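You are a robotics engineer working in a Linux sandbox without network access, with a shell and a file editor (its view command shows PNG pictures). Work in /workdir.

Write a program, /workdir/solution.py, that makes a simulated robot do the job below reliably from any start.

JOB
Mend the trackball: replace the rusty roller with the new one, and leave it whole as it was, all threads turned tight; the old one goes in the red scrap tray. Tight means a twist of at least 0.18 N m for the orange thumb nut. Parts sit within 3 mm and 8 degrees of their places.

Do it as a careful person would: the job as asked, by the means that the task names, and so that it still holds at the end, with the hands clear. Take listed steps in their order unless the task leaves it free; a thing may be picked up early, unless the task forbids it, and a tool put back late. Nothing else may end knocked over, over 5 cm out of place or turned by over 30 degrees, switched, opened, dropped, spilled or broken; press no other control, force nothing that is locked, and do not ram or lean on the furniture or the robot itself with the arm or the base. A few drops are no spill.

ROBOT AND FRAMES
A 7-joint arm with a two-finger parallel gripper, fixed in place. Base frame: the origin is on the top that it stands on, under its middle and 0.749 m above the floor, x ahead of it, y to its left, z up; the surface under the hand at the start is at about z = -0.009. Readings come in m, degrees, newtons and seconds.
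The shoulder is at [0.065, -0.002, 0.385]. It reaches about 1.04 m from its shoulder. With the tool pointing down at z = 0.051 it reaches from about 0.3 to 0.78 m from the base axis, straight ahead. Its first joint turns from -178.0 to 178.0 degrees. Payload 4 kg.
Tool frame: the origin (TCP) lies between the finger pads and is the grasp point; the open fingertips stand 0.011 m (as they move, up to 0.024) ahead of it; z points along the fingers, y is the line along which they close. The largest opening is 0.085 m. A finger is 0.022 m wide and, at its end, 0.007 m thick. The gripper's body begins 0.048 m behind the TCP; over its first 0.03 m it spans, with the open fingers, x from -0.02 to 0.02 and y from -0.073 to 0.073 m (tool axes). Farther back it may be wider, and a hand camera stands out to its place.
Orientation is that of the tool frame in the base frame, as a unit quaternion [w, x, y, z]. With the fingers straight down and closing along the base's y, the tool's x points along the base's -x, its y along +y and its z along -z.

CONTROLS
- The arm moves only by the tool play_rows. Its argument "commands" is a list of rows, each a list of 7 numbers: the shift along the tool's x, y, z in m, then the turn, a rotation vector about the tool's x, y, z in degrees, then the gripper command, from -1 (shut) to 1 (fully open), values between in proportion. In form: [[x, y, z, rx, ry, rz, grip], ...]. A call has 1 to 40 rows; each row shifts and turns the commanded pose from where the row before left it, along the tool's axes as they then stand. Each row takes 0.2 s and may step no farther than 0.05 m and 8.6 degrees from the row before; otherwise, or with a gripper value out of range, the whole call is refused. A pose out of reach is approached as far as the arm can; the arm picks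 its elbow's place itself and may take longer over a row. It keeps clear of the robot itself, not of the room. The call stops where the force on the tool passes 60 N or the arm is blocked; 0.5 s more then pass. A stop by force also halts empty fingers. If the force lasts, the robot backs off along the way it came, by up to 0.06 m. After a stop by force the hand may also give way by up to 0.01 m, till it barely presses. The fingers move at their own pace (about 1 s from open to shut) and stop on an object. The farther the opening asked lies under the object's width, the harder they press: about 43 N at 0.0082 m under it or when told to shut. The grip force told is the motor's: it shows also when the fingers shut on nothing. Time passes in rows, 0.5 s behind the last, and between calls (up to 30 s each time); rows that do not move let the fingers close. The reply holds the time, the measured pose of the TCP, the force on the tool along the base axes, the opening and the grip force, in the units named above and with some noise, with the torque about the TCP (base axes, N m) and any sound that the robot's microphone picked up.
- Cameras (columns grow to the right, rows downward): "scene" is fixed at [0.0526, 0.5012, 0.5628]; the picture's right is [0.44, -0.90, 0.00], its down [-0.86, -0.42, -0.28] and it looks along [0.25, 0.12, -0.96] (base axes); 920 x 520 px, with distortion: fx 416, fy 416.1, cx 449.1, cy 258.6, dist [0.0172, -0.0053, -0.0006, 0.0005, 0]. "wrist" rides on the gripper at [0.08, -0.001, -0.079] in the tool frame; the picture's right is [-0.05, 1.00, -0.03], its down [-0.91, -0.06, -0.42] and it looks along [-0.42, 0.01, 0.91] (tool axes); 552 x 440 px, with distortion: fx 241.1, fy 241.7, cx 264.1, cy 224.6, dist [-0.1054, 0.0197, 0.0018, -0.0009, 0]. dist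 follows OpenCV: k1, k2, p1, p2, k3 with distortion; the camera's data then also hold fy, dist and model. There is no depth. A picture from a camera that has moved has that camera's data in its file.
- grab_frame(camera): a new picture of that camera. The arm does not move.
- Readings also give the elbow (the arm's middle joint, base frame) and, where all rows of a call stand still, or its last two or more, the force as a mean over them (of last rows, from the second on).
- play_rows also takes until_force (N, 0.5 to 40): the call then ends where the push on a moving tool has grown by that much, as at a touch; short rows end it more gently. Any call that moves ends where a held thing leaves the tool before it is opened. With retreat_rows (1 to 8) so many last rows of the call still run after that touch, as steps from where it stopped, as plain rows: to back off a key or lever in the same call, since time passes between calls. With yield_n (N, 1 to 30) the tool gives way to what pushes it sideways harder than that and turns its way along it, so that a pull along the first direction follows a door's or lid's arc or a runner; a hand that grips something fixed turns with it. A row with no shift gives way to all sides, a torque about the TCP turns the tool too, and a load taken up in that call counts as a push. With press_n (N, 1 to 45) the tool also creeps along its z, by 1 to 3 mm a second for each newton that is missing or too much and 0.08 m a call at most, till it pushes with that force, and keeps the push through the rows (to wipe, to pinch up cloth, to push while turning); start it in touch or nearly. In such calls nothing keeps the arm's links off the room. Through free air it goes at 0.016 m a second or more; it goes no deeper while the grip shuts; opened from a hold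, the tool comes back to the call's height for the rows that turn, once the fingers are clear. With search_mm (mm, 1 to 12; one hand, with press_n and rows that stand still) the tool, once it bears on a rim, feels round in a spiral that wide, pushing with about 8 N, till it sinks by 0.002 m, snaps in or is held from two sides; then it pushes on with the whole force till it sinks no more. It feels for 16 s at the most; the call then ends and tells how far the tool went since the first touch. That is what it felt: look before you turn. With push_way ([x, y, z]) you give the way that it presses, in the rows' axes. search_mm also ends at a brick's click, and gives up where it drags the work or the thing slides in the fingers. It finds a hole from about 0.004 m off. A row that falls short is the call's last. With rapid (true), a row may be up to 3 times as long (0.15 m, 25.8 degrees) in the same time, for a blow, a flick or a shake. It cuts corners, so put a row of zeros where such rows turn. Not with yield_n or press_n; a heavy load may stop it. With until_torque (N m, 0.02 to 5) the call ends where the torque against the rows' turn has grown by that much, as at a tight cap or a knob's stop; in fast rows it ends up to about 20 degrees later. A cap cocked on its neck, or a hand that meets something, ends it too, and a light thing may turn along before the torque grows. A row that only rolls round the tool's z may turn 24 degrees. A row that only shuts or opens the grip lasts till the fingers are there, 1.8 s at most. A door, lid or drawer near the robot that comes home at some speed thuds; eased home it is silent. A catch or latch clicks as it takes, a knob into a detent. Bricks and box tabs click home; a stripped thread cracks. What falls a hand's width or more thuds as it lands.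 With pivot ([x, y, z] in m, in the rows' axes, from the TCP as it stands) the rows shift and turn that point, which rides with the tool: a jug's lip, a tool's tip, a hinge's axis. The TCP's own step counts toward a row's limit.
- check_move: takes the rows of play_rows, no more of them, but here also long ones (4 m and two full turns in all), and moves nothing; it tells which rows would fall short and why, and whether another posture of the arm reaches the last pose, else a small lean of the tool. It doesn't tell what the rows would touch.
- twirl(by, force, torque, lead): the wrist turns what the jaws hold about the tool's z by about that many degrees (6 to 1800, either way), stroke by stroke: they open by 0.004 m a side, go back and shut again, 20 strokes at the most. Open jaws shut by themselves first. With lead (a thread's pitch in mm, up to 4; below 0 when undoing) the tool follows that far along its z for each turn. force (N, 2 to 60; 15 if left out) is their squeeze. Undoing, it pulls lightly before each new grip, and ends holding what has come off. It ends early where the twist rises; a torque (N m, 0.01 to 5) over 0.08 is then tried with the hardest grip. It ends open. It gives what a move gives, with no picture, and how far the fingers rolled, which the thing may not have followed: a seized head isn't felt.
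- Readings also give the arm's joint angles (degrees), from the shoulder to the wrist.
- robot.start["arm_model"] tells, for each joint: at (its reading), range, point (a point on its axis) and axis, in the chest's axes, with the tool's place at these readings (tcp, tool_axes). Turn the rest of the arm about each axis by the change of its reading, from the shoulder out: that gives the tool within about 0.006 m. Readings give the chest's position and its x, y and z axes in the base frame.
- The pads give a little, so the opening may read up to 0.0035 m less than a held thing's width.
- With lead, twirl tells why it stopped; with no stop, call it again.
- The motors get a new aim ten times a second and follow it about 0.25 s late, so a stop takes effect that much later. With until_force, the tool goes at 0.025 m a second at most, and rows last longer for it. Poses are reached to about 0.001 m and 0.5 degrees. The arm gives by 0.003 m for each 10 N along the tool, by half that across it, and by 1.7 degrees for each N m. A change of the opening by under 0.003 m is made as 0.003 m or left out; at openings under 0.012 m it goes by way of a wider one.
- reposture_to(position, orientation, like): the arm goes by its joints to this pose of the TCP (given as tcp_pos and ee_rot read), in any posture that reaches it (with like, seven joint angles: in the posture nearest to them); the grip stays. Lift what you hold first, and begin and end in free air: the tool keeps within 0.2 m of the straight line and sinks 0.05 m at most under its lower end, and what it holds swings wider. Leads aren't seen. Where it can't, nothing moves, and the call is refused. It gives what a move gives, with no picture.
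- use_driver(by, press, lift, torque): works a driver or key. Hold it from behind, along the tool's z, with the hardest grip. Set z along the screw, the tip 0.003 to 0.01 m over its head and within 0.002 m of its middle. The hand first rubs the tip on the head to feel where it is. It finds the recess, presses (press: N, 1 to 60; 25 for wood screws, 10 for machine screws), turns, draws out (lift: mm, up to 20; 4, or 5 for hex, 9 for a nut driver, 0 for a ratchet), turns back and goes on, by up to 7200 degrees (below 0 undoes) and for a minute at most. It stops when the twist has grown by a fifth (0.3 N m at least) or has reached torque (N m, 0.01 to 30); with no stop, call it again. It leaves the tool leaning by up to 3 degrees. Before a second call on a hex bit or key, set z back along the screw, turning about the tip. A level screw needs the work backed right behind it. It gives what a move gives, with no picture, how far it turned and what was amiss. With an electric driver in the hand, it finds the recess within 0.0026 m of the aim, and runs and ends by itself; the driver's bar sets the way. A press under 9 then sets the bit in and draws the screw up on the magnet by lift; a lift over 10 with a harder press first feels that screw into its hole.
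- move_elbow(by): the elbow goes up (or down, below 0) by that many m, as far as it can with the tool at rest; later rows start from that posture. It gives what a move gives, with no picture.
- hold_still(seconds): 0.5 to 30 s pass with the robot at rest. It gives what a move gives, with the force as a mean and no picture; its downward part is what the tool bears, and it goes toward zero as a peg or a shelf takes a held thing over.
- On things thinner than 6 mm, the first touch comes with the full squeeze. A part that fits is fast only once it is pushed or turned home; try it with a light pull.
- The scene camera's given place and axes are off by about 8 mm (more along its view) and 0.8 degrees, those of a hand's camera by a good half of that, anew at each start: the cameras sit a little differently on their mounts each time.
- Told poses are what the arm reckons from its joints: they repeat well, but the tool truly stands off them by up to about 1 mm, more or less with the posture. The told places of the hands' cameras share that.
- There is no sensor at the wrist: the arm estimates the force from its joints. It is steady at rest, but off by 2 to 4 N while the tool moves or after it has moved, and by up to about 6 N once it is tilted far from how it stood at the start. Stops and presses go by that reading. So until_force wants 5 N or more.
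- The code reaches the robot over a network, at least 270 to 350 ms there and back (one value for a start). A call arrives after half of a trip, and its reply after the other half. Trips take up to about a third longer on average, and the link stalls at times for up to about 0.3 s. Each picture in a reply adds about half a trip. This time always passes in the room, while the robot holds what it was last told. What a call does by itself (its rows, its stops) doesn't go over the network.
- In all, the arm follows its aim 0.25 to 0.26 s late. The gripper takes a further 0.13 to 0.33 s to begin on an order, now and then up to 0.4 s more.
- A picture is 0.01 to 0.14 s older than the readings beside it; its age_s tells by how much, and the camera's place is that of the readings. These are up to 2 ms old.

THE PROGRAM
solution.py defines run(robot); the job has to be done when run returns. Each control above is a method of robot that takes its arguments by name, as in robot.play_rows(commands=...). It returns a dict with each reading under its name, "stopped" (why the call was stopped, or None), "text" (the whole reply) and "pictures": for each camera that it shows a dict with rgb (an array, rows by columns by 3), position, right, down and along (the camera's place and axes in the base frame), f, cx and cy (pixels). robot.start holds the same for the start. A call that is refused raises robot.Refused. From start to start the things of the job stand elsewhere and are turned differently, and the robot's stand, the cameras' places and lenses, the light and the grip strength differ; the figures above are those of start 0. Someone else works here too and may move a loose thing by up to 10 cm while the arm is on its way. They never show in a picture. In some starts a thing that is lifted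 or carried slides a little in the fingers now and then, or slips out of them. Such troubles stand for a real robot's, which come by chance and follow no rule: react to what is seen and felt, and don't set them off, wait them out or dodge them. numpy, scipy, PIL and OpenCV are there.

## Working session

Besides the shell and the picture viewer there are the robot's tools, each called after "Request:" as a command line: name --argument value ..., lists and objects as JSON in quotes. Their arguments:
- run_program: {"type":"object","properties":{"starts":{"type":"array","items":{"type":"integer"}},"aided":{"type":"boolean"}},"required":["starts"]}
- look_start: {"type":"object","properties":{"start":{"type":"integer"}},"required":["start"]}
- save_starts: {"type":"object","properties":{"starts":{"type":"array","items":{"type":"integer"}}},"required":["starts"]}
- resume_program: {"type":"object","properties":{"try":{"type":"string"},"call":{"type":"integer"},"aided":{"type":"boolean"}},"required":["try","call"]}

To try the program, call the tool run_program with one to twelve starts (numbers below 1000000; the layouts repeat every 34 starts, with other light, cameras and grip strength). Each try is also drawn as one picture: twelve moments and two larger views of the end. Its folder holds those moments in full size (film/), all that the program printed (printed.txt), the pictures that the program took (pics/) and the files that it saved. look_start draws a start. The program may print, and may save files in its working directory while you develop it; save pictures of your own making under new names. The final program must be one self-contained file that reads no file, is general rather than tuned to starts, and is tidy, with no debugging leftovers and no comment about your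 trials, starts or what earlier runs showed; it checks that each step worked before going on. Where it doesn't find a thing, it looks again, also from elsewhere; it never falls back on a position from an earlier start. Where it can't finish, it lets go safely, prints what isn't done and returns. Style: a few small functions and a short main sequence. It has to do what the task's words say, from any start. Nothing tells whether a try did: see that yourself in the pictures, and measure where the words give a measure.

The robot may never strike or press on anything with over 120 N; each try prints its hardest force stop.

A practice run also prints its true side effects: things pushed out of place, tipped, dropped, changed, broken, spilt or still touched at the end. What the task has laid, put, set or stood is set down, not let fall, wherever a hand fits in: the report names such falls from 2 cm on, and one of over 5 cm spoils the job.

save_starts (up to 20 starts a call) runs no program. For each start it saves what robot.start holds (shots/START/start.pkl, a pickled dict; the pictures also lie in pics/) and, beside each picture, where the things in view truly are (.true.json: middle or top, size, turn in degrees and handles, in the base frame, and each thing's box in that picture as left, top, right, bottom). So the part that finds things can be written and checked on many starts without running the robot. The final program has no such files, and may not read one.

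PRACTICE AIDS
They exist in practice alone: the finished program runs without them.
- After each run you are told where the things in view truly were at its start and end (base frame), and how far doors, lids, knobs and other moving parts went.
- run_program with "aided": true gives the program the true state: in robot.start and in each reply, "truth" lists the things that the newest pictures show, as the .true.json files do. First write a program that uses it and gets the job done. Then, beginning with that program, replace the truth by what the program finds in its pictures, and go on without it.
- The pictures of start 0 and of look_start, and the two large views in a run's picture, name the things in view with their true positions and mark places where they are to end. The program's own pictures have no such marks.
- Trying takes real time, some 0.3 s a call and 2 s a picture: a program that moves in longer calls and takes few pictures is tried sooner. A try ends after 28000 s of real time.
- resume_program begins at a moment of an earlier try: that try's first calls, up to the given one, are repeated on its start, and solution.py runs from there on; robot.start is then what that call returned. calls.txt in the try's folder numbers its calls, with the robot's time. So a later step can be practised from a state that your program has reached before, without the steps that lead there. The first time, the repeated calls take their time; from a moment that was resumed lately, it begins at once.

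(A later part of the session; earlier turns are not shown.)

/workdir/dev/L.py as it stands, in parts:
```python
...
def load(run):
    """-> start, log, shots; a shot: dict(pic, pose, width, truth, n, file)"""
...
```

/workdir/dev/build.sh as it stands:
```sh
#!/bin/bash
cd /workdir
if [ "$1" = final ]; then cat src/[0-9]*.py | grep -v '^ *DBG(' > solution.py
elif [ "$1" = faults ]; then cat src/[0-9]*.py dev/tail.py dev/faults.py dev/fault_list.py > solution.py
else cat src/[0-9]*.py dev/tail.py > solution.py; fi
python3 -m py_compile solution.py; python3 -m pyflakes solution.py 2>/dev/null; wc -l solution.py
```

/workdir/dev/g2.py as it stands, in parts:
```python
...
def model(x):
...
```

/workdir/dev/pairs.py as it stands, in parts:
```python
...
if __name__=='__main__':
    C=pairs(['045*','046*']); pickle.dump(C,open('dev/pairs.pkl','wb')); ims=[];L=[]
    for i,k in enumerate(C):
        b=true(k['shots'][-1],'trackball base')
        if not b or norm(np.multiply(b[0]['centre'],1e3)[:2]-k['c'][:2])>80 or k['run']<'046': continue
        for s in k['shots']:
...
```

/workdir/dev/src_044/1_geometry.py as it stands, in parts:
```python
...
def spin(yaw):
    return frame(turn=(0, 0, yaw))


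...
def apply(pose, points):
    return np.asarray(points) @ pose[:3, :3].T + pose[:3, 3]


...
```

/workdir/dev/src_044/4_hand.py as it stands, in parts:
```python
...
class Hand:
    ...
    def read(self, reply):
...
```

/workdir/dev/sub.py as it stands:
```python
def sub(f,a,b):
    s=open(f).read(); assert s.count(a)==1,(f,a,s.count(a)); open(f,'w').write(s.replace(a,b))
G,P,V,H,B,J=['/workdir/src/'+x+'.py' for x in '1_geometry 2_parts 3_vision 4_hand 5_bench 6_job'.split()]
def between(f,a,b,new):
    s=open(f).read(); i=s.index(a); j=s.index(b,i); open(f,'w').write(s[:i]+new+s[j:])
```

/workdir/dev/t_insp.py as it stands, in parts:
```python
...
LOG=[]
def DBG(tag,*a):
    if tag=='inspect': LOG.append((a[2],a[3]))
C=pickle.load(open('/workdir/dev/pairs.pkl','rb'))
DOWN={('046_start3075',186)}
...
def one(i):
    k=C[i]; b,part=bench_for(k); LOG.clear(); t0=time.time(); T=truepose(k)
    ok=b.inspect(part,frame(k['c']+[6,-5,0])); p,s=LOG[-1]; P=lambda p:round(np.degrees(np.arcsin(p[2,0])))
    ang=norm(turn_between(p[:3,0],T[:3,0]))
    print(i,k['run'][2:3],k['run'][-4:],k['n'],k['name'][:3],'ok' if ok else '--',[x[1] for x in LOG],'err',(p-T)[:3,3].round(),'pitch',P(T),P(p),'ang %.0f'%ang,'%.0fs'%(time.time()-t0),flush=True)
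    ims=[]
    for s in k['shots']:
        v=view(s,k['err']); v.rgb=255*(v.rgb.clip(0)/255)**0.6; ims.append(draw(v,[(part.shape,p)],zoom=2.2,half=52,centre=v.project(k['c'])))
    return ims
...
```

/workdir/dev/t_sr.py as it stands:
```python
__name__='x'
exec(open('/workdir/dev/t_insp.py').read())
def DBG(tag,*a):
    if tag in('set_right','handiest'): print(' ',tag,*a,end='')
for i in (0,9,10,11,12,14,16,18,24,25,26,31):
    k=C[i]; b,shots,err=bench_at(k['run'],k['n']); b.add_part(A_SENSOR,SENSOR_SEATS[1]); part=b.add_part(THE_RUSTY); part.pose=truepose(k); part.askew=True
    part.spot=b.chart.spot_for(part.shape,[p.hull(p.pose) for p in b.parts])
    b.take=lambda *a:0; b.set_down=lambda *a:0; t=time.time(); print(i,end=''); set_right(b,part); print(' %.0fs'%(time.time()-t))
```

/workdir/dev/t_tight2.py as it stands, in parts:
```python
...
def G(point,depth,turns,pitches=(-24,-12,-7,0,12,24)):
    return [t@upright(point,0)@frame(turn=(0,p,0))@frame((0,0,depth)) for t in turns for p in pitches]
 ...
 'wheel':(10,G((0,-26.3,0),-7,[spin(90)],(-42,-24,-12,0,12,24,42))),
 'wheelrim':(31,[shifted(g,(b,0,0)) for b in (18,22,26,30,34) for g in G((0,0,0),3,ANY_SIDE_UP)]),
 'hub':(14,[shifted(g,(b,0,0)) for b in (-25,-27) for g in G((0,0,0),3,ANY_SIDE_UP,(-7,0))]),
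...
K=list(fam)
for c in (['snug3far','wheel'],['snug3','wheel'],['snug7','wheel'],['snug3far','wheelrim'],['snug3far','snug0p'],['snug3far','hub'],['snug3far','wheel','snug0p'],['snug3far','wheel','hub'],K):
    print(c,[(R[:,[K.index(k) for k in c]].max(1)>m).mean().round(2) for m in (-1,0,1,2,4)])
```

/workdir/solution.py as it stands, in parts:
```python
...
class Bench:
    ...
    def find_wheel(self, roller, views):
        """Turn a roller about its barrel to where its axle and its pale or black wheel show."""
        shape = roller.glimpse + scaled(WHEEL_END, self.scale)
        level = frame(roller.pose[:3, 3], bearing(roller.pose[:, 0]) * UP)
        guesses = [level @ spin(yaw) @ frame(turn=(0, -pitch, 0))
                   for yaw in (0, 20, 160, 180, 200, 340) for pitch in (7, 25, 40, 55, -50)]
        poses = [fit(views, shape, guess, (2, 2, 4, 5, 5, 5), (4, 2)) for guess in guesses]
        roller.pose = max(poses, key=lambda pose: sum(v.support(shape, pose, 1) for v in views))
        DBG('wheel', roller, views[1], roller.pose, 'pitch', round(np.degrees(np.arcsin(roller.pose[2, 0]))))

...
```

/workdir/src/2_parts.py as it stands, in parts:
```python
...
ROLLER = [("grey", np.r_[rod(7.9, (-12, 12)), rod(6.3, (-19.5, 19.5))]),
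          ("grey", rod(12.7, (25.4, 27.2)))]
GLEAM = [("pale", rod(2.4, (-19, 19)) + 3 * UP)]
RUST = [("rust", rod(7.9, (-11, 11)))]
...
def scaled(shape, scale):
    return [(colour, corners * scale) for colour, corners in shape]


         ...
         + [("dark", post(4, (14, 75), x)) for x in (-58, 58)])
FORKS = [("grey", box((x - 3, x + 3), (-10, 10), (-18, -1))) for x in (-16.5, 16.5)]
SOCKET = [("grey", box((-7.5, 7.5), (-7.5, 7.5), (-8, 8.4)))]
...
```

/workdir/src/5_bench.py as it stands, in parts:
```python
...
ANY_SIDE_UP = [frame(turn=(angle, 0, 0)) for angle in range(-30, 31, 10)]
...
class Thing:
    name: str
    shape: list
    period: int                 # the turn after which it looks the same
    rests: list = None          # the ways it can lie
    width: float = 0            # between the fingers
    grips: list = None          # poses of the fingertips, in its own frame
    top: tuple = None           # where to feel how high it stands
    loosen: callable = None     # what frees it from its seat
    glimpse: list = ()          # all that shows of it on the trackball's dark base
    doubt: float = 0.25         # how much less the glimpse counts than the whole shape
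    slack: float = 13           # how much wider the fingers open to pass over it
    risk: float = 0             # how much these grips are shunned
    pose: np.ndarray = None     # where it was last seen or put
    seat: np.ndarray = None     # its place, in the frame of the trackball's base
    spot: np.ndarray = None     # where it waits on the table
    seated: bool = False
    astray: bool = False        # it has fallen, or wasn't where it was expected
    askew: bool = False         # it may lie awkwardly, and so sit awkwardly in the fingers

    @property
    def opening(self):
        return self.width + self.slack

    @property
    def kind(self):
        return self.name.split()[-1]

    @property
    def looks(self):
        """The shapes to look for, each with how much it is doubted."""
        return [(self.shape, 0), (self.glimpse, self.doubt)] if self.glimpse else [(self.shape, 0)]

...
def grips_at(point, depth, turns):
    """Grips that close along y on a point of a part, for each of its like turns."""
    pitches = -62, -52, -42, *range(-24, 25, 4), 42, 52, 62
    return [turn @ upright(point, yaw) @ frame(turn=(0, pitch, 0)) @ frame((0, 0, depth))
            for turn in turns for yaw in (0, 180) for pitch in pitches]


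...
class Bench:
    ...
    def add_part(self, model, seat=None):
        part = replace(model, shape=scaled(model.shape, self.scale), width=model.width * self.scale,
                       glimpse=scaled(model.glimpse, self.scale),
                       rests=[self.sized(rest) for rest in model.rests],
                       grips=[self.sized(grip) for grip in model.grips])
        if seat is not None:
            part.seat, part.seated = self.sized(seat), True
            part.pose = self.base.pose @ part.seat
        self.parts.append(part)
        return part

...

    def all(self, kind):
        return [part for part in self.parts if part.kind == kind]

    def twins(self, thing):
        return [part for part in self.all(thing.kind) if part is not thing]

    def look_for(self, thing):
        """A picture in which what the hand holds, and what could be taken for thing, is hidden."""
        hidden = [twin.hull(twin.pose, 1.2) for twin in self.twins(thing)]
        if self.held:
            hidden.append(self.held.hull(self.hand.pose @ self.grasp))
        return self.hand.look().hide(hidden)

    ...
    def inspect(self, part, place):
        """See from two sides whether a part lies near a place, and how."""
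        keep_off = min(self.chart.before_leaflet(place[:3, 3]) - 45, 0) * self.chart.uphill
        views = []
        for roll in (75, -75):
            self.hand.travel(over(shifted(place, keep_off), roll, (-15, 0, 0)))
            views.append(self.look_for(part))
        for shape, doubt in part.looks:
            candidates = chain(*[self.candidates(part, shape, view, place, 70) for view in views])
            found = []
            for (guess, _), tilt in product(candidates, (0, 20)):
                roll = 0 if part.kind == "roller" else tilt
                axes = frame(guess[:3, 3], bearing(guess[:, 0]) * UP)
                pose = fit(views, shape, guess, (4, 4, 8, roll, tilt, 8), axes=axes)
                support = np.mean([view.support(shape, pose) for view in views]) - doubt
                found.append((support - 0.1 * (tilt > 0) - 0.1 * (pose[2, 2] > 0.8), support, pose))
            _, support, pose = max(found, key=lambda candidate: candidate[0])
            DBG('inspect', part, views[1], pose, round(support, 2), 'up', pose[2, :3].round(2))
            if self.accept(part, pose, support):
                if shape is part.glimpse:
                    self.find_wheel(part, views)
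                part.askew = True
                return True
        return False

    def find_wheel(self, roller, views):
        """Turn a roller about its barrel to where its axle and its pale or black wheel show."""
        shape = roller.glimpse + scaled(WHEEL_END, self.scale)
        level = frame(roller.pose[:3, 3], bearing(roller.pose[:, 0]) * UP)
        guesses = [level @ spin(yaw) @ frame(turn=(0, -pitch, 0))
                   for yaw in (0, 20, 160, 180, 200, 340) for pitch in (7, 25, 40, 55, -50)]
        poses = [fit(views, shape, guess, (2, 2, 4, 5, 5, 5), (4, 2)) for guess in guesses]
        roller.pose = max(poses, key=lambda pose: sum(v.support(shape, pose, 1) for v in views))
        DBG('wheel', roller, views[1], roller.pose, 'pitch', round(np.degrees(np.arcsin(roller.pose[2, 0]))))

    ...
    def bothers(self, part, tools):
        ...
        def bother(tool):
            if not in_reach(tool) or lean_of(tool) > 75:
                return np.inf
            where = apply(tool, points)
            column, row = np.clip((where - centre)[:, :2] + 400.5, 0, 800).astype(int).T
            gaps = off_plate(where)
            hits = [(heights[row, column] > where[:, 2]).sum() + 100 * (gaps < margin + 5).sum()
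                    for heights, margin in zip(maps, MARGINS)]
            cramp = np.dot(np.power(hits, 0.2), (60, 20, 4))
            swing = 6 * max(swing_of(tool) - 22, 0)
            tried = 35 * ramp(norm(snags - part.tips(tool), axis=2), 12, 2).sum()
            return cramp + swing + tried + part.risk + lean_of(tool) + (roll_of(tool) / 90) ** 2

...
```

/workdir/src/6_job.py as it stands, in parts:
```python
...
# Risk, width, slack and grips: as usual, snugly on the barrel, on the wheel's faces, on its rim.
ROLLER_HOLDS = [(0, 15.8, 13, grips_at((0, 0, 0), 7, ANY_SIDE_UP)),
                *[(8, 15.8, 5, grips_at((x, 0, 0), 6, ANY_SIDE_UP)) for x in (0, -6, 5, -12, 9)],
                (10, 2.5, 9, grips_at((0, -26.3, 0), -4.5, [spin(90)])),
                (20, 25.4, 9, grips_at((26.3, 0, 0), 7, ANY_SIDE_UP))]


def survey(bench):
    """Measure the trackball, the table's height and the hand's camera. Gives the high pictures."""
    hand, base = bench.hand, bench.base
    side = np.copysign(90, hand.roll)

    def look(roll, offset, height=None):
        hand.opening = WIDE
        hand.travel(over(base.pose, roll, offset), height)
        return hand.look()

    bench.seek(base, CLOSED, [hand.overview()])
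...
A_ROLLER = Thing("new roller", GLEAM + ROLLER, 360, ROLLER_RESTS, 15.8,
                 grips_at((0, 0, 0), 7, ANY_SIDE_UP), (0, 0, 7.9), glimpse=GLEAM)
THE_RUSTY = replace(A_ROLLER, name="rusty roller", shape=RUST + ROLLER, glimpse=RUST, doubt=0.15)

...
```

```bash
cd /workdir && cat > dev/dl.sh <<'P'
#!/bin/bash
# dl.sh run from to
awk -v a=${2:-0} -v b=${3:-9999} '{n=($1=="#")?$2:$1} /INJECT/{f=1} f && n>=a && n<=b' runs/$1/log.txt | grep -E 'INJECT|# [0-9]+ (wheel|set_right|lower)|TROUBLE|feel<take<set_r|set_fingers<take<set_r|inspect [a-z ]+ 0.[5-9]' | sed -E 's/ t[0-9]+ play</ /; s/<take<[^ ]*//; s/ F \[.*\] T [-0-9.]+//; s/ j \[.*//; s/ at \[[^]]*\] y[-0-9]+//; s/\{.*\}//; s/ (rusty|new) roller//; s/ up \[[^]]*\]//; s/ 0.0 \[0.1 0.  1. \]//; s/^  # //; s/ tilt[0-9]+//; s/something is //' | cut -c1-70 | tr '\n' '|' | sed 's/INJECT/\nINJECT/g; s/TROUBLE[^|]*|/&\n   /g'; echo
P
chmod +x dev/dl.sh; for r in 3063 3075 3076; do echo == $r; dev/dl.sh 047_start$r | cut -c1-330; done
```

```text
== 3063
174 
INJECT |183 inspect 0.61 err [-0.9, -0.7, 0.9] dy0|183 wheel pitch 10 err [-0.8, -0.6, 1.5] dy-0|187 set_right 10 51.0 |191 feel 5  [330.6, 475.2, 54.4] w11.6|192 spring<feel 1  [330.7, 475.3, 54.4] w11.6|193 set_fingers 1  [330.5, 474.1, 54.1] w2.3|197 lower [-0.8  1.6 -0.1] |214 
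INJECT |223 inspect 0.71 err [1.2, 1.6, 1.0] dy-0|223 wheel pitch 30 err [1.1, 1.6, 1.4] dy0|223 set_right 10 113.0 |226 feel 5  [298.1, 464.2, 61.6] w11.6|227 set_fingers 1  [297.9, 464.6, 61.5] w0.0|228 set_fingers 1  [297.9, 464.6, 61.5] w10.8|228 TROUBLE the fingers missed the |
   236 inspect 0.73 err [0.2, 1.1, 3.3] dy-4|236 wheel pitch 11 err [0.4, 1.7, 2.1] dy1|236 set_right 10 271.0 |239 feel 5  [290.5, 461.4, 56.9] w10.8|240 spring<feel 1  [290.2, 461.1, 57.1] w10.8|241 set_fingers 1  [290.3, 458.9, 57.5] w0.0|242 set_fingers 1  [290.4, 460.6, 57.9] w10.8|242 TROUBLE the fingers missed the |
   250 inspect 0.75 err [0.1, 1.0, 3.3] dy-3|250 wheel pitch 9 err [0.7, 1.8, 2.2] dy2|250 set_right 0 292.0 |253 feel 10  [300.3, 477.7, 58.3] w28.3|253 TROUBLE in the way at the |
   261 inspect 0.78 err [4.0, 7.3, 3.9] dy-177|261 wheel pitch 10 err [0.2, 1.5, 3.0] dy3|261 set_right 8 311.0 |264 feel 9  [295.7, 470.8, 59.0] w20.4|264 TROUBLE in the way at the |
   272 inspect 0.67 err [4.5, 7.7, 3.8] dy-179|272 wheel pitch 9 err [0.5, 1.5, 2.6] dy2|272 set_right 8 310.0 |276 feel 10  [308.0, 486.1, 57.0] w20.0|276 TROUBLE in the way at the |
   284 inspect 0.63 err [3.7, 6.6, 1.9] dy-179|284 wheel pitch 9 err [0.5, 1.7, 1.3] dy2|284 set_right 20 326.0 |289 feel 9  [286.1, 456.6, 57.4] w33.1|289 TROUBLE in the way at the |
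   297 inspect 0.8 err [-0.0, 1.1, 3.9] dy-0|297 wheel pitch 10 err [0.4, 1.6, 2.3] dy2|297 set_right 10 360.0 |300 feel 5  [290.4, 460.5, 57.8] w11.2|301 spring<feel 1  [289.3, 459.6, 58.0] w11.2|301 TROUBLE in the way at the |
   309 inspect 0.65 err [4.2, 8.2, 4.0] dy179|309 wheel pitch 9 err [0.3, 2.2, 2.3] dy2|309 set_right 0 392.0 |312 feel 10  [304.8, 472.3, 54.3] w28.3|312 TROUBLE in the way at the |
   320 inspect 0.7 err [2.9, 7.9, 5.4] dy-172|320 wheel pitch 9 err [0.1, 1.7, 2.5] dy2|320 set_right 20 394.0 |323 feel 9  [275.1, 461.8, 58.7] w33.5|323 TROUBLE in the way at the |
   
== 3075
177 
INJECT |190 inspect 0.52 err [-167.7, 51.0, -28.7] dy170|190 wheel pitch 27 err [-167.8, 49.2, -28.8] dy-170|194 set_right 10 61.0 |197 feel 5  [-44.3, 635.2, 41.9] w11.5|198 set_fingers 1  [-44.1, 635.2, 42.2] w0.0|199 set_fingers 1  [-44.0, 635.2, 42.2] w10.8|199 TROUBLE the fingers missed the |
   207 inspect 0.54 err [-158.2, 50.2, -31.9] dy82|207 wheel pitch -48 err [-164.1, 45.5, -36.4] dy-118|207 set_right 0 186.0 |211 feel 9  [-39.9, 627.3, 19.3] w28.1|212 set_fingers 1  [-40.0, 627.6, 19.6] w23.0|213 set_fingers 1  [-39.4, 627.5, 19.3] w28.1|213 TROUBLE the fingers missed the |
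   231 inspect 0.56 err [-166.2, 49.7, -29.6] dy164|231 wheel pitch 25 err [-166.0, 48.5, -30.5] dy-178|231 set_right 20 63.0 |234 feel 8  [-51.3, 642.5, 31.4] w32.8|235 set_fingers 1  [-51.1, 642.9, 31.9] w0.0|236 set_fingers 1  [-51.1, 642.8, 31.9] w32.8|236 TROUBLE the fingers missed the |
   248 inspect 0.54 err [86.7, -70.0, -30.3] dy81|248 wheel pitch 28 err [86.3, -70.7, -29.8] dy77|248 set_right 10 63.0 |251 feel 5  [220.1, 514.5, 39.9] w11.2|252 set_fingers 1  [220.1, 514.5, 40.3] w0.0|253 set_fingers 1  [220.0, 514.5, 40.2] w10.8|253 TROUBLE the fingers missed the |
   261 inspect 0.53 err [79.2, -66.6, -33.0] dy-166|261 wheel pitch -49 err [80.7, -66.8, -36.9] dy-163|261 set_right 0 244.0 |264 feel 9  [201.3, 520.3, 26.4] w27.7|264 TROUBLE in the way at the |
   272 inspect 0.51 err [80.6, -65.1, -33.4] dy-136|272 wheel pitch 26 err [89.1, -65.5, -32.7] dy26|272 set_right 20 72.0 |278 feel 8  [233.8, 513.3, 29.9] w32.4|279 set_fingers 1  [234.4, 514.3, 29.6] w0.0|280 set_fingers 1  [234.4, 514.3, 29.6] w32.8|280 TROUBLE the fingers missed the |
   288 inspect 0.54 err [89.6, -64.9, -30.7] dy23|288 wheel pitch 23 err [81.9, -62.7, -30.7] dy-159|288 set_right 10 57.0 |292 feel 5  [203.9, 523.5, 39.0] w10.8|293 set_fingers 1  [203.9, 523.5, 39.3] w0.0|294 set_fingers 1  [204.0, 523.5, 39.3] w10.8|294 TROUBLE the fingers missed the |
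   316 inspect 0.5 err [-74.4, -143.4, -8.3] dy-142|316 wheel pitch -56 err [-69.7, -144.8, -13.8] dy29|316 set_right 20 395.0 |319 feel 12  [83.6, 436.4, 25.6] w31.0|319 TROUBLE in the way at the |
   320 TROUBLE a move ended early (stopped in row 3: the held thing left |
   
== 3076
180 
INJECT |189 inspect 0.71 err [6.9, 4.0, 3.2] dy-180|189 wheel pitch 0 err [0.9, 0.3, 1.7] dy1|193 set_right 10 36.0 |196 feel 5  [72.2, -413.4, 47.2] w11.2|197 set_fingers 1  [72.3, -413.4, 47.1] w2.5|201 lower [ 0.1 -1.5  1.9] |218 
INJECT |238 inspect 0.58 err [9.6, 2.9, 5.4] dy178|238 wheel pitch 28 err [1.5, 0.0, 3.3] dy1|238 set_right 10 121.0 |241 feel 5  [147.7, -422.4, 59.7] w11.5|242 set_fingers 1  [147.5, -422.2, 59.7] w0.0|243 set_fingers 1  [147.5, -422.2, 59.7] w10.9|243 TROUBLE the fingers missed the |
   262 inspect 0.72 err [7.2, 4.2, 2.7] dy-179|262 wheel pitch 9 err [1.7, 1.4, -0.1] dy0|262 set_right 10 264.0 |265 feel 5  [136.9, -426.3, 51.0] w11.5|266 spring<feel 1  [136.7, -426.3, 51.3] w11.2|267 set_fingers 1  [136.3, -427.8, 53.2] w2.5|271 lower [ 0.4 -1.  -4. ] |288 
INJECT |297 inspect 0.76 err [-0.1, 1.2, 3.7] dy-1|297 wheel pitch 9 err [0.6, 1.8, 2.3] dy3|297 set_right 10 263.0 |300 feel 6  [140.6, -431.8, 70.7] w11.2|300 TROUBLE in the way at the |
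   309 inspect 0.82 err [3.2, 8.1, 2.9] dy178|309 wheel pitch 11 err [0.6, 1.7, 2.5] dy4|309 set_right 0 272.0 |312 feel 10  [146.0, -413.0, 57.8] w28.3|312 TROUBLE in the way at the |
   320 inspect 0.7 err [5.4, 7.7, 4.3] dy169|320 wheel pitch 13 err [0.6, 1.8, 3.2] dy5|320 set_right 20 304.0 |324 feel 9  [135.8, -436.0, 56.5] w33.3|324 TROUBLE in the way at the |
   332 inspect 0.79 err [3.6, 8.4, 2.9] dy178|332 wheel pitch 13 err [0.6, 1.7, 2.2] dy3|332 set_right 8 316.0 |335 feel 11  [149.2, -404.0, 57.7] w20.4|335 TROUBLE in the way at the |
   343 inspect 0.75 err [4.6, 8.3, 1.5] dy170|343 wheel pitch 13 err [1.2, 1.8, 0.5] dy-1|343 set_right 8 327.0 |346 feel 9  [143.4, -418.7, 58.5] w20.4|346 TROUBLE in the way at the |
   355 inspect 0.76 err [3.5, 7.9, 3.7] dy179|355 wheel pitch 15 err [1.2, 1.5, 1.3] dy1|355 set_right 10 350.0 |358 feel 5  [142.8, -427.9, 62.4] w11.2|358 TROUBLE in the way at the |
   366 inspect 0.69 err [5.1, 7.5, 3.4] dy169|366 wheel pitch 10 err [0.4, 1.7, 2.7] dy4|366 set_right 0 380.0 |370 feel 10  [144.0, -413.1, 58.2] w28.0|370 TROUBLE in the way at the |
   378 inspect 0.79 err [3.2, 8.2, 3.2] dy180|378 wheel pitch 11 err [0.4, 2.0, 1.9] dy4|378 set_right 20 392.0 |381 feel 9  [130.1, -436.2, 56.6] w32.8|381 TROUBLE in the way at the |
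   389 inspect 0.76 err [3.7, 8.6, 1.9] dy177|389 wheel pitch 10 err [1.2, 1.8, 0.2] dy-0|389 set_right 8 398.0 |393 feel 10  [151.1, -403.7, 57.2] w19.9|393 TROUBLE in the way at the |
   
```

```bash
cd /workdir && dev/dl.sh 047_start3077 0 420 | cut -c1-330; python3 - <<'P'
s=open('dev/t_tight2.py').read()
s=s.replace(" 'wheelrim'",""" 'wheel4':(11,G((0,-26.3,0),-6,[spin(90)],(-42,-24,-12,0,12,24,42))),
 'wheeloff':(11,sum([G((x,-26.3,0),-6,[spin(90)],(-24,-12,0,12,24)) for x in (-13,-7,0,7,13)],[])),
 'wheeloff2':(11,sum([G((x,-26.3,0),-6,[spin(90)],(-24,-12,0,12,24)) for x in (-11,0,11)],[])),
 'wheeloff3':(11,sum([G((x,-26.3,0),d,[spin(90)],(-24,-12,0,12,24)) for x,d in ((-16,-4),(-11,-6),(0,-6),(11,-6),(16,-4))],[])),
 'wheelrim'""",1).replace("(['snug3far','wheel'],","(['snug7','wheeloff'],").replace("Pool(8)","Pool(2)")
open('dev/t_tight2.py','w').write(s)
P
python3 dev/t_tight2.py | sed 's/np.float64//g' | grep -E "wheel(4|off)"
```

```text
174 
INJECT |187 inspect 0.55 err [0.1, -1.3, 1.2] dy2|191 set_right 8 29.0 |197 feel 9  [176.1, -408.1, 36.7] w19.9|198 set_fingers 1  [175.9, -407.8, 36.6] w14.9|202 lower [-0.7 -0.6  4.4] |219 
INJECT |232 inspect 0.57 err [0.1, -0.3, 1.2] dy5|232 wheel pitch 6 err [0.4, -0.6, 2.5] dy6|232 set_right 10 179.0 |237 feel 5  [83.3, -471.9, 50.5] w11.2|238 set_fingers 1  [83.5, -471.5, 51.1] w0.0|239 set_fingers 1  [83.5, -471.1, 51.0] w10.8|239 TROUBLE the fingers missed the |
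   260 inspect 0.62 err [1.9, 2.2, -2.1] dy3|260 wheel pitch 11 err [1.4, 1.8, -0.6] dy0|260 set_right 10 266.0 |264 feel 5  [91.3, -470.6, 48.3] w11.5|265 spring<feel 1  [91.3, -470.6, 48.4] w11.5|266 set_fingers 1  [91.6, -469.4, 48.0] w3.2|270 lower [-0.1 -0.8  2.1] |288 
INJECT |343 inspect 0.54 err [-2.0, 2.1, -1.3] dy6|343 wheel pitch -53 err [-1.3, 1.3, -2.1] dy11|343 set_right 8 304.0 |346 feel 7  [125.0, -456.6, 71.9] w19.9|346 TROUBLE in the way at the |
   354 inspect 0.52 err [-118.6, 100.7, -29.6] dy71|354 wheel pitch -48 err [-113.3, 102.9, -32.7] dy-121|354 set_right 0 220.0 |359 feel 9  [21.2, -360.8, 22.3] w27.6|360 set_fingers 1  [21.5, -362.0, 22.3] w25.2|361 set_fingers 1  [20.8, -360.7, 22.0] w27.6|361 TROUBLE the fingers missed the |
   370 inspect 0.5 err [-120.8, 96.0, -26.3] dy90|401 inspect 0.5 err [-111.6, 95.3, -29.8] dy-141|418 TROUBLE the is nowhere to be seen |
   
wheel4 [(0.82), (0.63), (0.48), (0.26), (0.09)]
wheeloff [(0.88), (0.74), (0.61), (0.38), (0.16)]
wheeloff2 [(0.84), (0.72), (0.55), (0.33), (0.16)]
wheeloff3 [(0.84), (0.72), (0.55), (0.33), (0.16)]
['snug7', 'wheeloff'] [(0.96), (0.83), (0.66), (0.4), (0.16)]
['normal', 'snug7', 'snug3', 'snug3far', 'snug0p', 'wheel', 'wheel4', 'wheeloff', 'wheeloff2', 'wheeloff3', 'wheelrim', 'hub'] [(0.98), (0.9), (0.76), (0.5), (0.22)]
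```

```bash
cd /workdir && dev/dl.sh 047_start3077 421 999 | cut -c1-400; sed -i "s/C=pairs(\['045\*','046\*'\])/C=pairs(['045*','046*','047*'])/; s/k\['run'\]<'046'/k['run']<'047'/" dev/pairs.py && python3 dev/pairs.py; python3 - <<'P'
exec(open('/workdir/dev/L.py').read())
st,log,shots=load('047_start3077'); last=None
for s in shots:
    x=[(t['name'][:6],t['centre'],t['tilt']) for t in s['truth'] or [] if 'steel' in t['name']]
    if x and x!=last: print(s['n'],x); last=x
P
```

```text
476 TROUBLE the is nowhere to be seen |
   517 inspect 0.5 err [-111.1, 95.1, -30.8] dy-128|529 inspect 0.85 err [3.2, -2.7, -3.8] dy-178|529 wheel pitch 3 err [3.0, -3.4, -2.5] dy178|529 set_right 8 237.0 |533 feel 8  [121.5, -456.2, 53.7] w19.6|534 spring<feel 1  [121.6, -456.1, 54.0] w19.9|535 set_fingers 1  [120.9, -457.4, 54.9] w17.5|536 set_fingers 1  [122.2, -456.3, 54.4] w20.4|538 set_fingers 1  [121.3, -458.2, 55.1] w16.8|542 l
   551 lower [-0.7 -0.1 11.4] |551 TROUBLE something lies where the was to be set down |
   561 lower [ 0.  -0.9  9.3] |561 TROUBLE something lies where the was to be set down |
   571 lower [ 0.3 -1.2 11.2] |571 TROUBLE something lies where the was to be set down |
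   581 lower [-0.4 -0.1 11.2] |581 TROUBLE something lies where the was to be set down |
   591 lower [ 0.8 -0.4 11.2] |
108 [('steel ', [0.144, -0.462, 0.025], 0)]
224 [('steel ', [0.144, -0.462, 0.025], 1)]
243 [('steel ', [0.144, -0.462, 0.025], 0)]
268 [('steel ', [0.144, -0.462, 0.025], 22)]
540 [('steel ', [-0.029, -0.438, 0.114], 23)]
545 [('steel ', [0.107, -0.43, 0.297], 30)]
547 [('steel ', [0.155, -0.449, 0.298], 30)]
549 [('steel ', [0.099, -0.679, 0.113], 24)]
555 [('steel ', [-0.117, -0.689, 0.004], 8)]
```

View /workdir/dev/m.png

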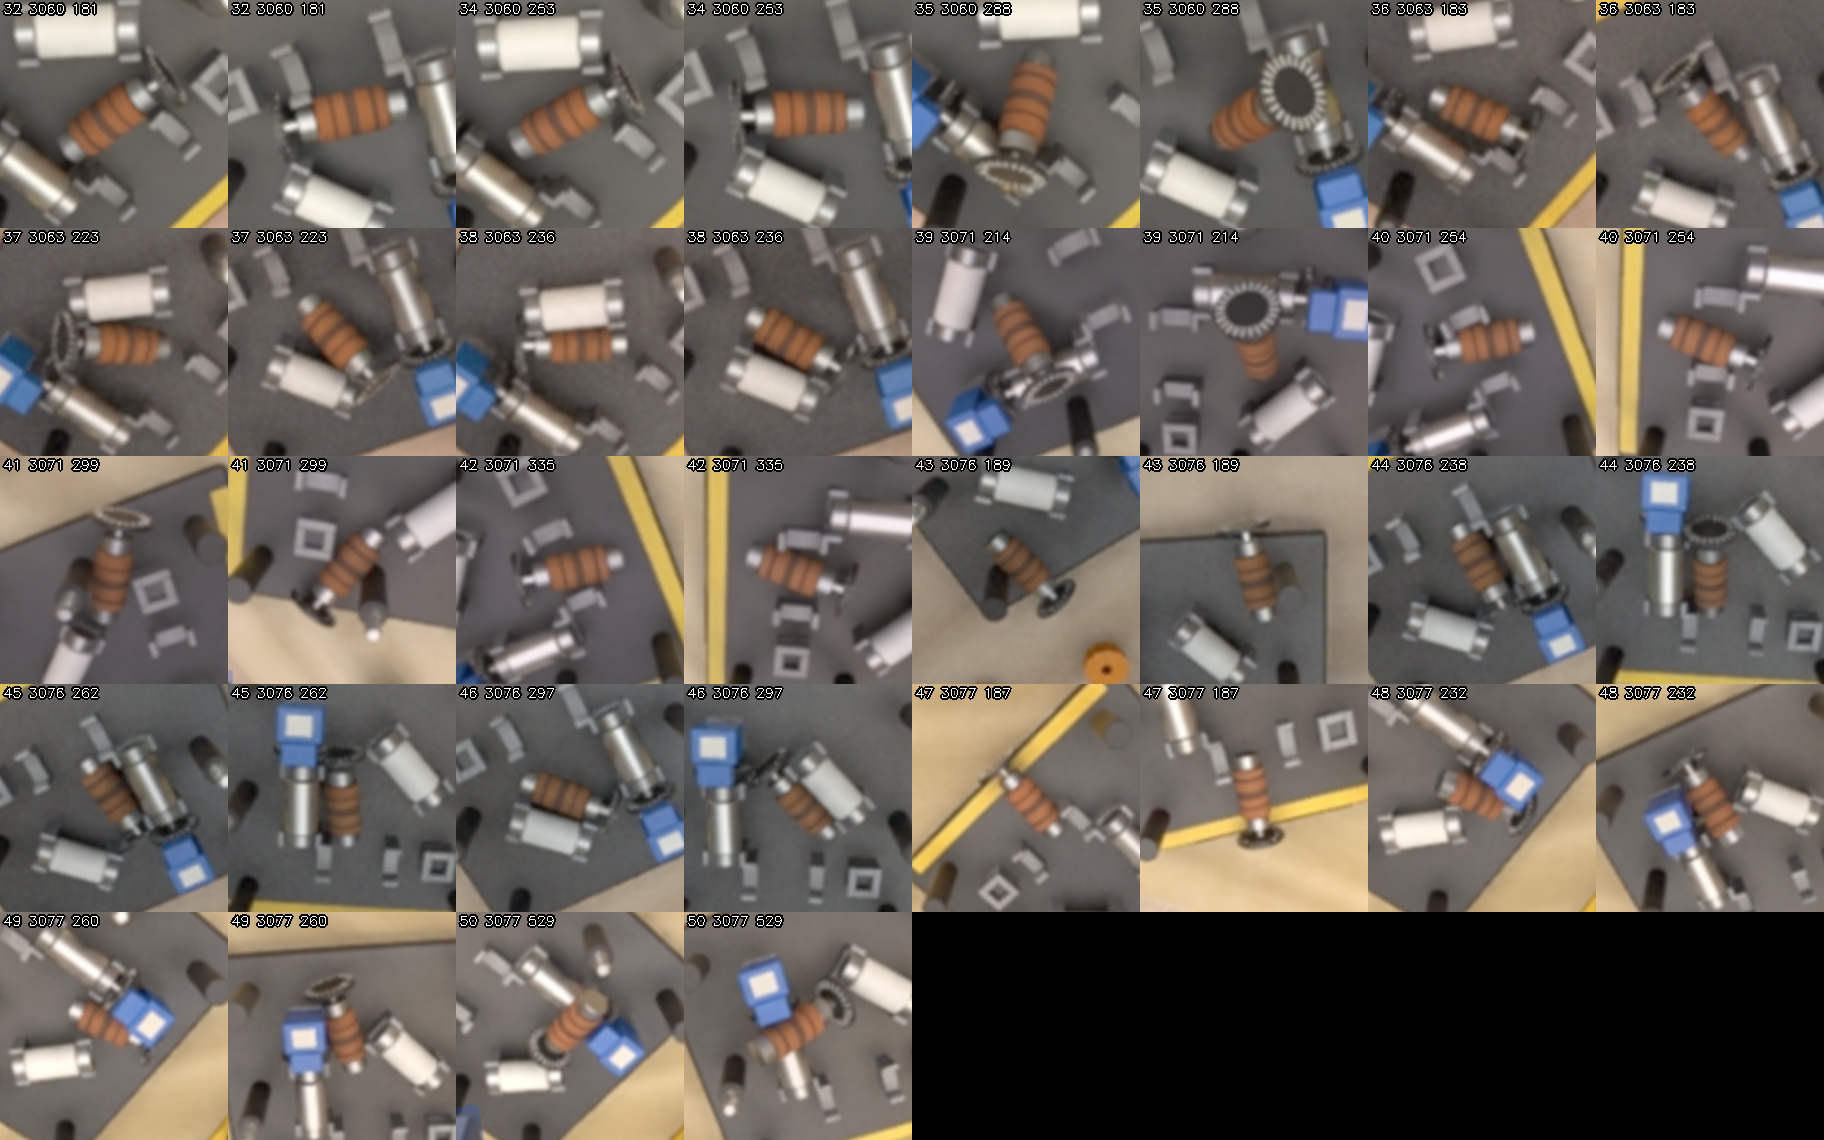

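```bash
cd /workdir && python3 - <<'P'
exec(open('dev/sub.py').read())
sub(P,'(-10, 10), (-18, -1))','(-10, 10), (-18, -2))')
sub(B,'''    glimpse: list = ()          # all that shows of it on the trackball's dark base
    doubt: float = 0.25         # how much less the glimpse counts than the whole shape
''','''    glimpses: list = ()         # (what shows of it on any ground, how much that is doubted)
''')
between(B,'    @property\n    def looks','    @property\n    def toppled','''    @property
    def looks(self):
        return self.glimpses or [(self.shape, 0)]

''')
sub(B,"glimpse=scaled(model.glimpse, self.scale),","glimpses=[(scaled(bit, self.scale), doubt) for bit, doubt in model.glimpses],")
sub(B,'''    def all(self, kind):
        return [part for part in self.parts if part.kind == kind]

    def twins(self, thing):
        return [part for part in self.all(thing.kind) if part is not thing]
''','''    def all(self, *kinds):
        return [part for part in self.parts if part.kind in kinds]

    def twins(self, thing):
        """The parts that could be taken for a thing."""
        alike = self.all("nut", "ball") if "rusty" in thing.name else self.all(thing.kind)
        return [part for part in alike if part is not thing]
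''')
sub(B,'"""A picture in which what the hand holds, and what could be taken for thing, is hidden."""','''"""A picture in which a thing's twins, and what the hand holds, are hidden."""''')
sub(B,'''                if shape is part.glimpse:
                    self.find_wheel(part, views)
''','''                if len(shape) < len(part.shape):
                    self.find_wheel(part, shape, views)
''')
sub(B,"def find_wheel(self, roller, views):","def find_wheel(self, roller, barrel, views):")
sub(B,"shape = roller.glimpse + scaled","shape = barrel + scaled")
sub(B,"axis=2), 12, 2).sum()","axis=2), 7, 2).sum()")
sub(B,"(60, 20, 4))\n","(60, 20, 4)) + min(hits[0], 100) / 2\n")
sub(J,"(0, 0, 7.9), glimpse=GLEAM)","(0, 0, 7.9),\n                 glimpses=[(GLEAM + ROLLER, 0), (GLEAM, 0.25)])")
sub(J,"glimpse=RUST, doubt=0.15)","glimpses=[(RUST, 0.2)])")
between(J,'ROLLER_HOLDS = [','\n\ndef survey','''ROLLER_HOLDS = [
    (0, 15.8, 13, grips_at((0, 0, 0), 7, ANY_SIDE_UP)),
    *[(8, 15.8, 5, grips_at((x, 0, 0), 6, ANY_SIDE_UP)) for x in (0, -6, 5, -12, 9)],
    *[(10, 2.5, 9, grips_at((x, -26.3, 0), -4, [spin(90)])) for x in (0, -7, 7, -13, 13)],
    (20, 25.4, 9, grips_at((26.3, 0, 0), 7, ANY_SIDE_UP)),
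]
''')
sub(J,"(10, 2.5, 9, grips_at((x, -26.3, 0), -4, [spin(90)])) for x in (0, -7, 7, -13, 13)","(10 + abs(x), 2.5, 9, grips_at((x, -26.3, 0), -4, [spin(90)])) for x in range(-12, 13, 6)")
sub(J,"(8, 15.8, 5, grips_at((x, 0, 0), 6, ANY_SIDE_UP)) for x in (0, -6, 5, -12, 9)","(5 + abs(x), 15.8, 5, grips_at((x, 0, 0), 6, ANY_SIDE_UP)) for x in (-18, -12, -6, 0, 5, 9)")
s=open('dev/t_insp.py').read()
s=s.replace("    if tag=='inspect': LOG.append((a[2],a[3]))","    if tag=='inspect': LOG.append((a[2],a[3]))\n    if tag=='wheel': LOG[-1]=(a[2],LOG[-1][1])")
s=s.replace("'ang %.0f'%ang,","'ang %.0f'%ang,'wheel',(apply(inv(T)@p,(26,0,0))-(26,0,0)).round(),")
open('dev/t_insp.py','w').write(s)
P
awk 'length>100 && !/DBG/' src/*.py; timeout 570 python3 dev/t_insp.py | sed 's/np.float64//g; s/ rus//; s/\. / /g; s/\.\]/]/g' | sort -n
```

```text
0 5 3060 180 ok [(0.63)] err [1 1 1] pitch 7 3 ang 4 wheel [-2 -0 -1] 11s
1 5 3060 339 ok [(0.69)] err [-0  1  1] pitch 8 7 ang 1 wheel [-0  0  0] 11s
2 5 3065 181 ok [(0.78)] err [ 0 -1  1] pitch 7 6 ang 1 wheel [-1  0  1] 11s
3 5 3065 195 ok [(0.8)] err [-0 -0  3] pitch 8 4 ang 4 wheel [ 0 -0  1] 11s
4 5 3065 218 ok [(0.69)] err [ 1  1 -1] pitch 8 17 ang 9 wheel [ 0 -1  3] 11s
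5 5 3065 235 ok [(0.78)] err [1 1 2] pitch 8 5 ang 3 wheel [-1 -1  0] 11s
6 5 3065 270 ok [(0.66)] err [-1  0  1] pitch 8 12 ang 4 wheel [ 0 -0  2] 10s
7 5 3068 198 ok [(0.64)] err [-1 -0  0] pitch 9 6 ang 3 wheel [-0  0 -1] 10s
8 5 3068 231 ok [(0.75)] err [ 0 -0  1] pitch 7 6 ang 1 wheel [-0  0  1] 11s
9 5 3068 263 ok [(0.63)] err [-2 -0  0] pitch 8 25 ang 17 wheel [-3  1  8] 10s
10 5 3071 197 ok [(0.67)] err [-1 -1  1] pitch 8 7 ang 2 wheel [-2  1  0] 10s
11 5 3073 181 ok [(0.69)] err [-1 -2 -0] pitch 8 14 ang 6 wheel [-2  1  3] 11s
12 5 3076 193 ok [(0.64)] err [ 0 -1  1] pitch 10 7 ang 3 wheel [-0 -0 -0] 10s
13 6 3060 184 ok [(0.69)] err [ 2  1 -0] pitch 8 4 ang 4 wheel [-2  0 -2] 10s
14 6 3060 223 ok [(0.63)] err [-2  0 -0] pitch 38 25 ang 13 wheel [-2 -2 -5] 10s
15 6 3060 241 ok [(0.64)] err [-2  1  0] pitch 42 23 ang 19 wheel [-2 -0 -7] 10s
16 6 3063 183 ok [(0.55)] err [0 2 1] pitch 48 26 ang 22 wheel [-3  0 -7] 10s
17 6 3063 212 ok [(0.54)] err [1 2 0] pitch 47 25 ang 22 wheel [-3 -2 -8] 11s
18 6 3063 228 ok [(0.58)] err [ 0 -0  2] pitch 8 7 ang 1 wheel [0 0 2] 11s
19 6 3071 199 ok [(0.64)] err [-0  1  0] pitch 8 5 ang 3 wheel [-1 -1 -1] 10s
20 6 3071 240 ok [(0.75)] err [-0 -1  1] pitch 0 9 ang 10 wheel [-1  0  6] 10s
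24 6 3075 186 ok [(0.58)] err [ 1  1 -6] pitch -51 26 ang 147 wheel [-43 -12 -12] 9s
25 6 3076 191 ok [(0.62)] err [ 0  1 -1] pitch 26 23 ang 3 wheel [-1 -1 -1] 9s
26 6 3076 224 ok [(0.71)] err [2 0 1] pitch 8 6 ang 4 wheel [-2 -1  0] 9s
27 6 3076 240 ok [(0.77)] err [-0  0  2] pitch 3 5 ang 2 wheel [0 0 2] 9s
28 6 3076 275 ok [(0.76)] err [ 1 -0  3] pitch 7 13 ang 6 wheel [-1  1  6] 9s
30 6 3077 182 -- [(0.06)] err [ 10   4 -26] pitch 33 7 ang 65 wheel [-23  31 -29] 4s
31 6 3077 201 ok [(0.58)] err [-0 -0  0] pitch 25 29 ang 4 wheel [-0 -0  2] 10s
32 7 3060 181 ok [(0.6)] err [-0 -1  0] pitch 8 14 ang 6 wheel [-1  0  3] 10s
33 7 3060 219 ok [(0.74)] err [-1  0  0] pitch 8 8 ang 0 wheel [-0  1 -0] 9s
34 7 3060 253 ok [(0.62)] err [ 0 -1 -1] pitch 9 8 ang 1 wheel [-1  0 -1] 9s
35 7 3060 288 ok [(0.6)] err [-1  0 -1] pitch 38 38 ang 1 wheel [-1 -1 -0] 9s
36 7 3063 183 ok [(0.62)] err [-1 -1  1] pitch 8 12 ang 4 wheel [-1 -0  3] 9s
37 7 3063 223 ok [(0.6)] err [1 1 1] pitch 28 23 ang 7 wheel [-1  2 -1] 9s
38 7 3063 236 ok [(0.66)] err [1 1 2] pitch 8 13 ang 5 wheel [-1 -0  4] 10s
39 7 3071 214 -- [(0.49)] err [-2 -1 -4] pitch 28 7 ang 144 wheel [-50   2  12] 8s
40 7 3071 254 ok [(0.59)] err [-1 -0 -1] pitch 8 10 ang 2 wheel [ 1 -1  0] 10s
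41 7 3071 299 ok [(0.58)] err [-0 -1  2] pitch 7 2 ang 5 wheel [-0  0 -0] 10s
42 7 3071 335 ok [(0.54)] err [-1 -0  1] pitch 7 10 ang 3 wheel [ 1 -1  3] 9s
43 7 3076 189 ok [(0.67)] err [1 0 2] pitch 2 1 ang 1 wheel [-1  0  1] 10s
44 7 3076 238 ok [(0.61)] err [ 1  1 -0] pitch 19 20 ang 1 wheel [-1 -0  1] 9s
45 7 3076 262 ok [(0.75)] err [ 1  2 -1] pitch 8 5 ang 3 wheel [-2 -1 -2] 10s
46 7 3076 297 ok [(0.68)] err [0 1 5] pitch 8 7 ang 5 wheel [-1  2  5] 10s
47 7 3077 187 ok [(0.67)] err [ 0 -1  2] pitch 1 1 ang 2 wheel [-1 -0  2] 10s
48 7 3077 232 ok [(0.64)] err [ 1 -1  5] pitch 15 5 ang 11 wheel [1 3 0] 10s
49 7 3077 260 ok [(0.63)] err [1 1 3] pitch 7 13 ang 6 wheel [-1  1  5] 11s
50 7 3077 529 ok [(0.55)] err [-1  1  2] pitch 24 8 ang 20 wheel [ 1  6 -5] 10s
```

```bash
cd /workdir && python3 - <<'P'
exec(open('dev/sub.py').read())
sub(J,"(10 + abs(x), 2.5, 9, grips_at((x, -26.3, 0), -4, [spin(90)])) for x in range(-12, 13, 6)],","""(14 + abs(x) + depth, 2.5, 9, grips_at((x, -27, 0), depth, [spin(90)]))
      for x in range(-12, 13, 6) for depth in (-4, 1)],""")
sub(B,"(7, 25, 40, 55, -50)","(7, 25, 40, 55, -25, -50)")
P
awk 'length>100 && !/DBG/' src/*.py; sed -i 's/for i in (0,9,10,11,12,14,16,18,24,25,26,31)/for i in (0,1,9,12,14,16,18,24,25,26,38,46,48,49)/' dev/t_sr.py; python3 dev/t_sr.py;  dev/build.sh && echo "BY_TRUTH = False; DROPS = {'rusty roller': 4}" >> solution.py && cat dev/drops2.py >> solution.py && python3 -m py_compile solution.py
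```

```text
0  set_right 10 258.0 0.0 [0.1 0.  1. ]  handiest rusty roller 196 lean 11 roll 40 10s
1  set_right 0 2.0 0.0 [0.1 0.  1. ]  handiest rusty roller 0 lean 0 roll 59 10s
9  set_right 10 85.0 0.0 [0.1 0.  1. ]  handiest rusty roller 57 lean 8 roll 59 10s
12  set_right 22 113.0 0.0 [0.1 0.  1. ]  handiest rusty roller 140 lean 10 roll 60 9s
14  set_right 20 84.0 0.0 [0.1 0.  1. ]  handiest rusty roller 37 lean 16 roll 65 9s
16  set_right 20 260.0 0.0 [0.1 0.  1. ]  handiest rusty roller 188 lean 24 roll 7 9s
18  set_right 10 308.0 0.0 [0.1 0.  1. ]  handiest rusty roller 248 lean 8 roll 86 9s
24  set_right 23 389.0 0.0 [0.1 0.  1. ]  handiest rusty roller 72 lean 22 roll 17 10s
25  set_right 16 134.0 0.0 [0.1 0.  1. ]  handiest rusty roller 86 lean 30 roll 15 9s
26  set_right 10 280.0 0.0 [0.1 0.  1. ]  handiest rusty roller 218 lean 14 roll 23 9s
38  set_right 10 316.0 0.0 [0.1 0.  1. ]  handiest rusty roller 253 lean 9 roll 82 9s
46  set_right 10 327.0 0.0 [0.1 0.  1. ]  handiest rusty roller 263 lean 9 roll 55 9s
48  set_right 22 82.0 0.0 [0.1 0.  1. ]  handiest rusty roller 44 lean 15 roll 45 9s
49  set_right 22 74.0 0.0 [0.1 0.  1. ]  handiest rusty roller 37 lean 7 roll 50 9s
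1625 solution.py
```

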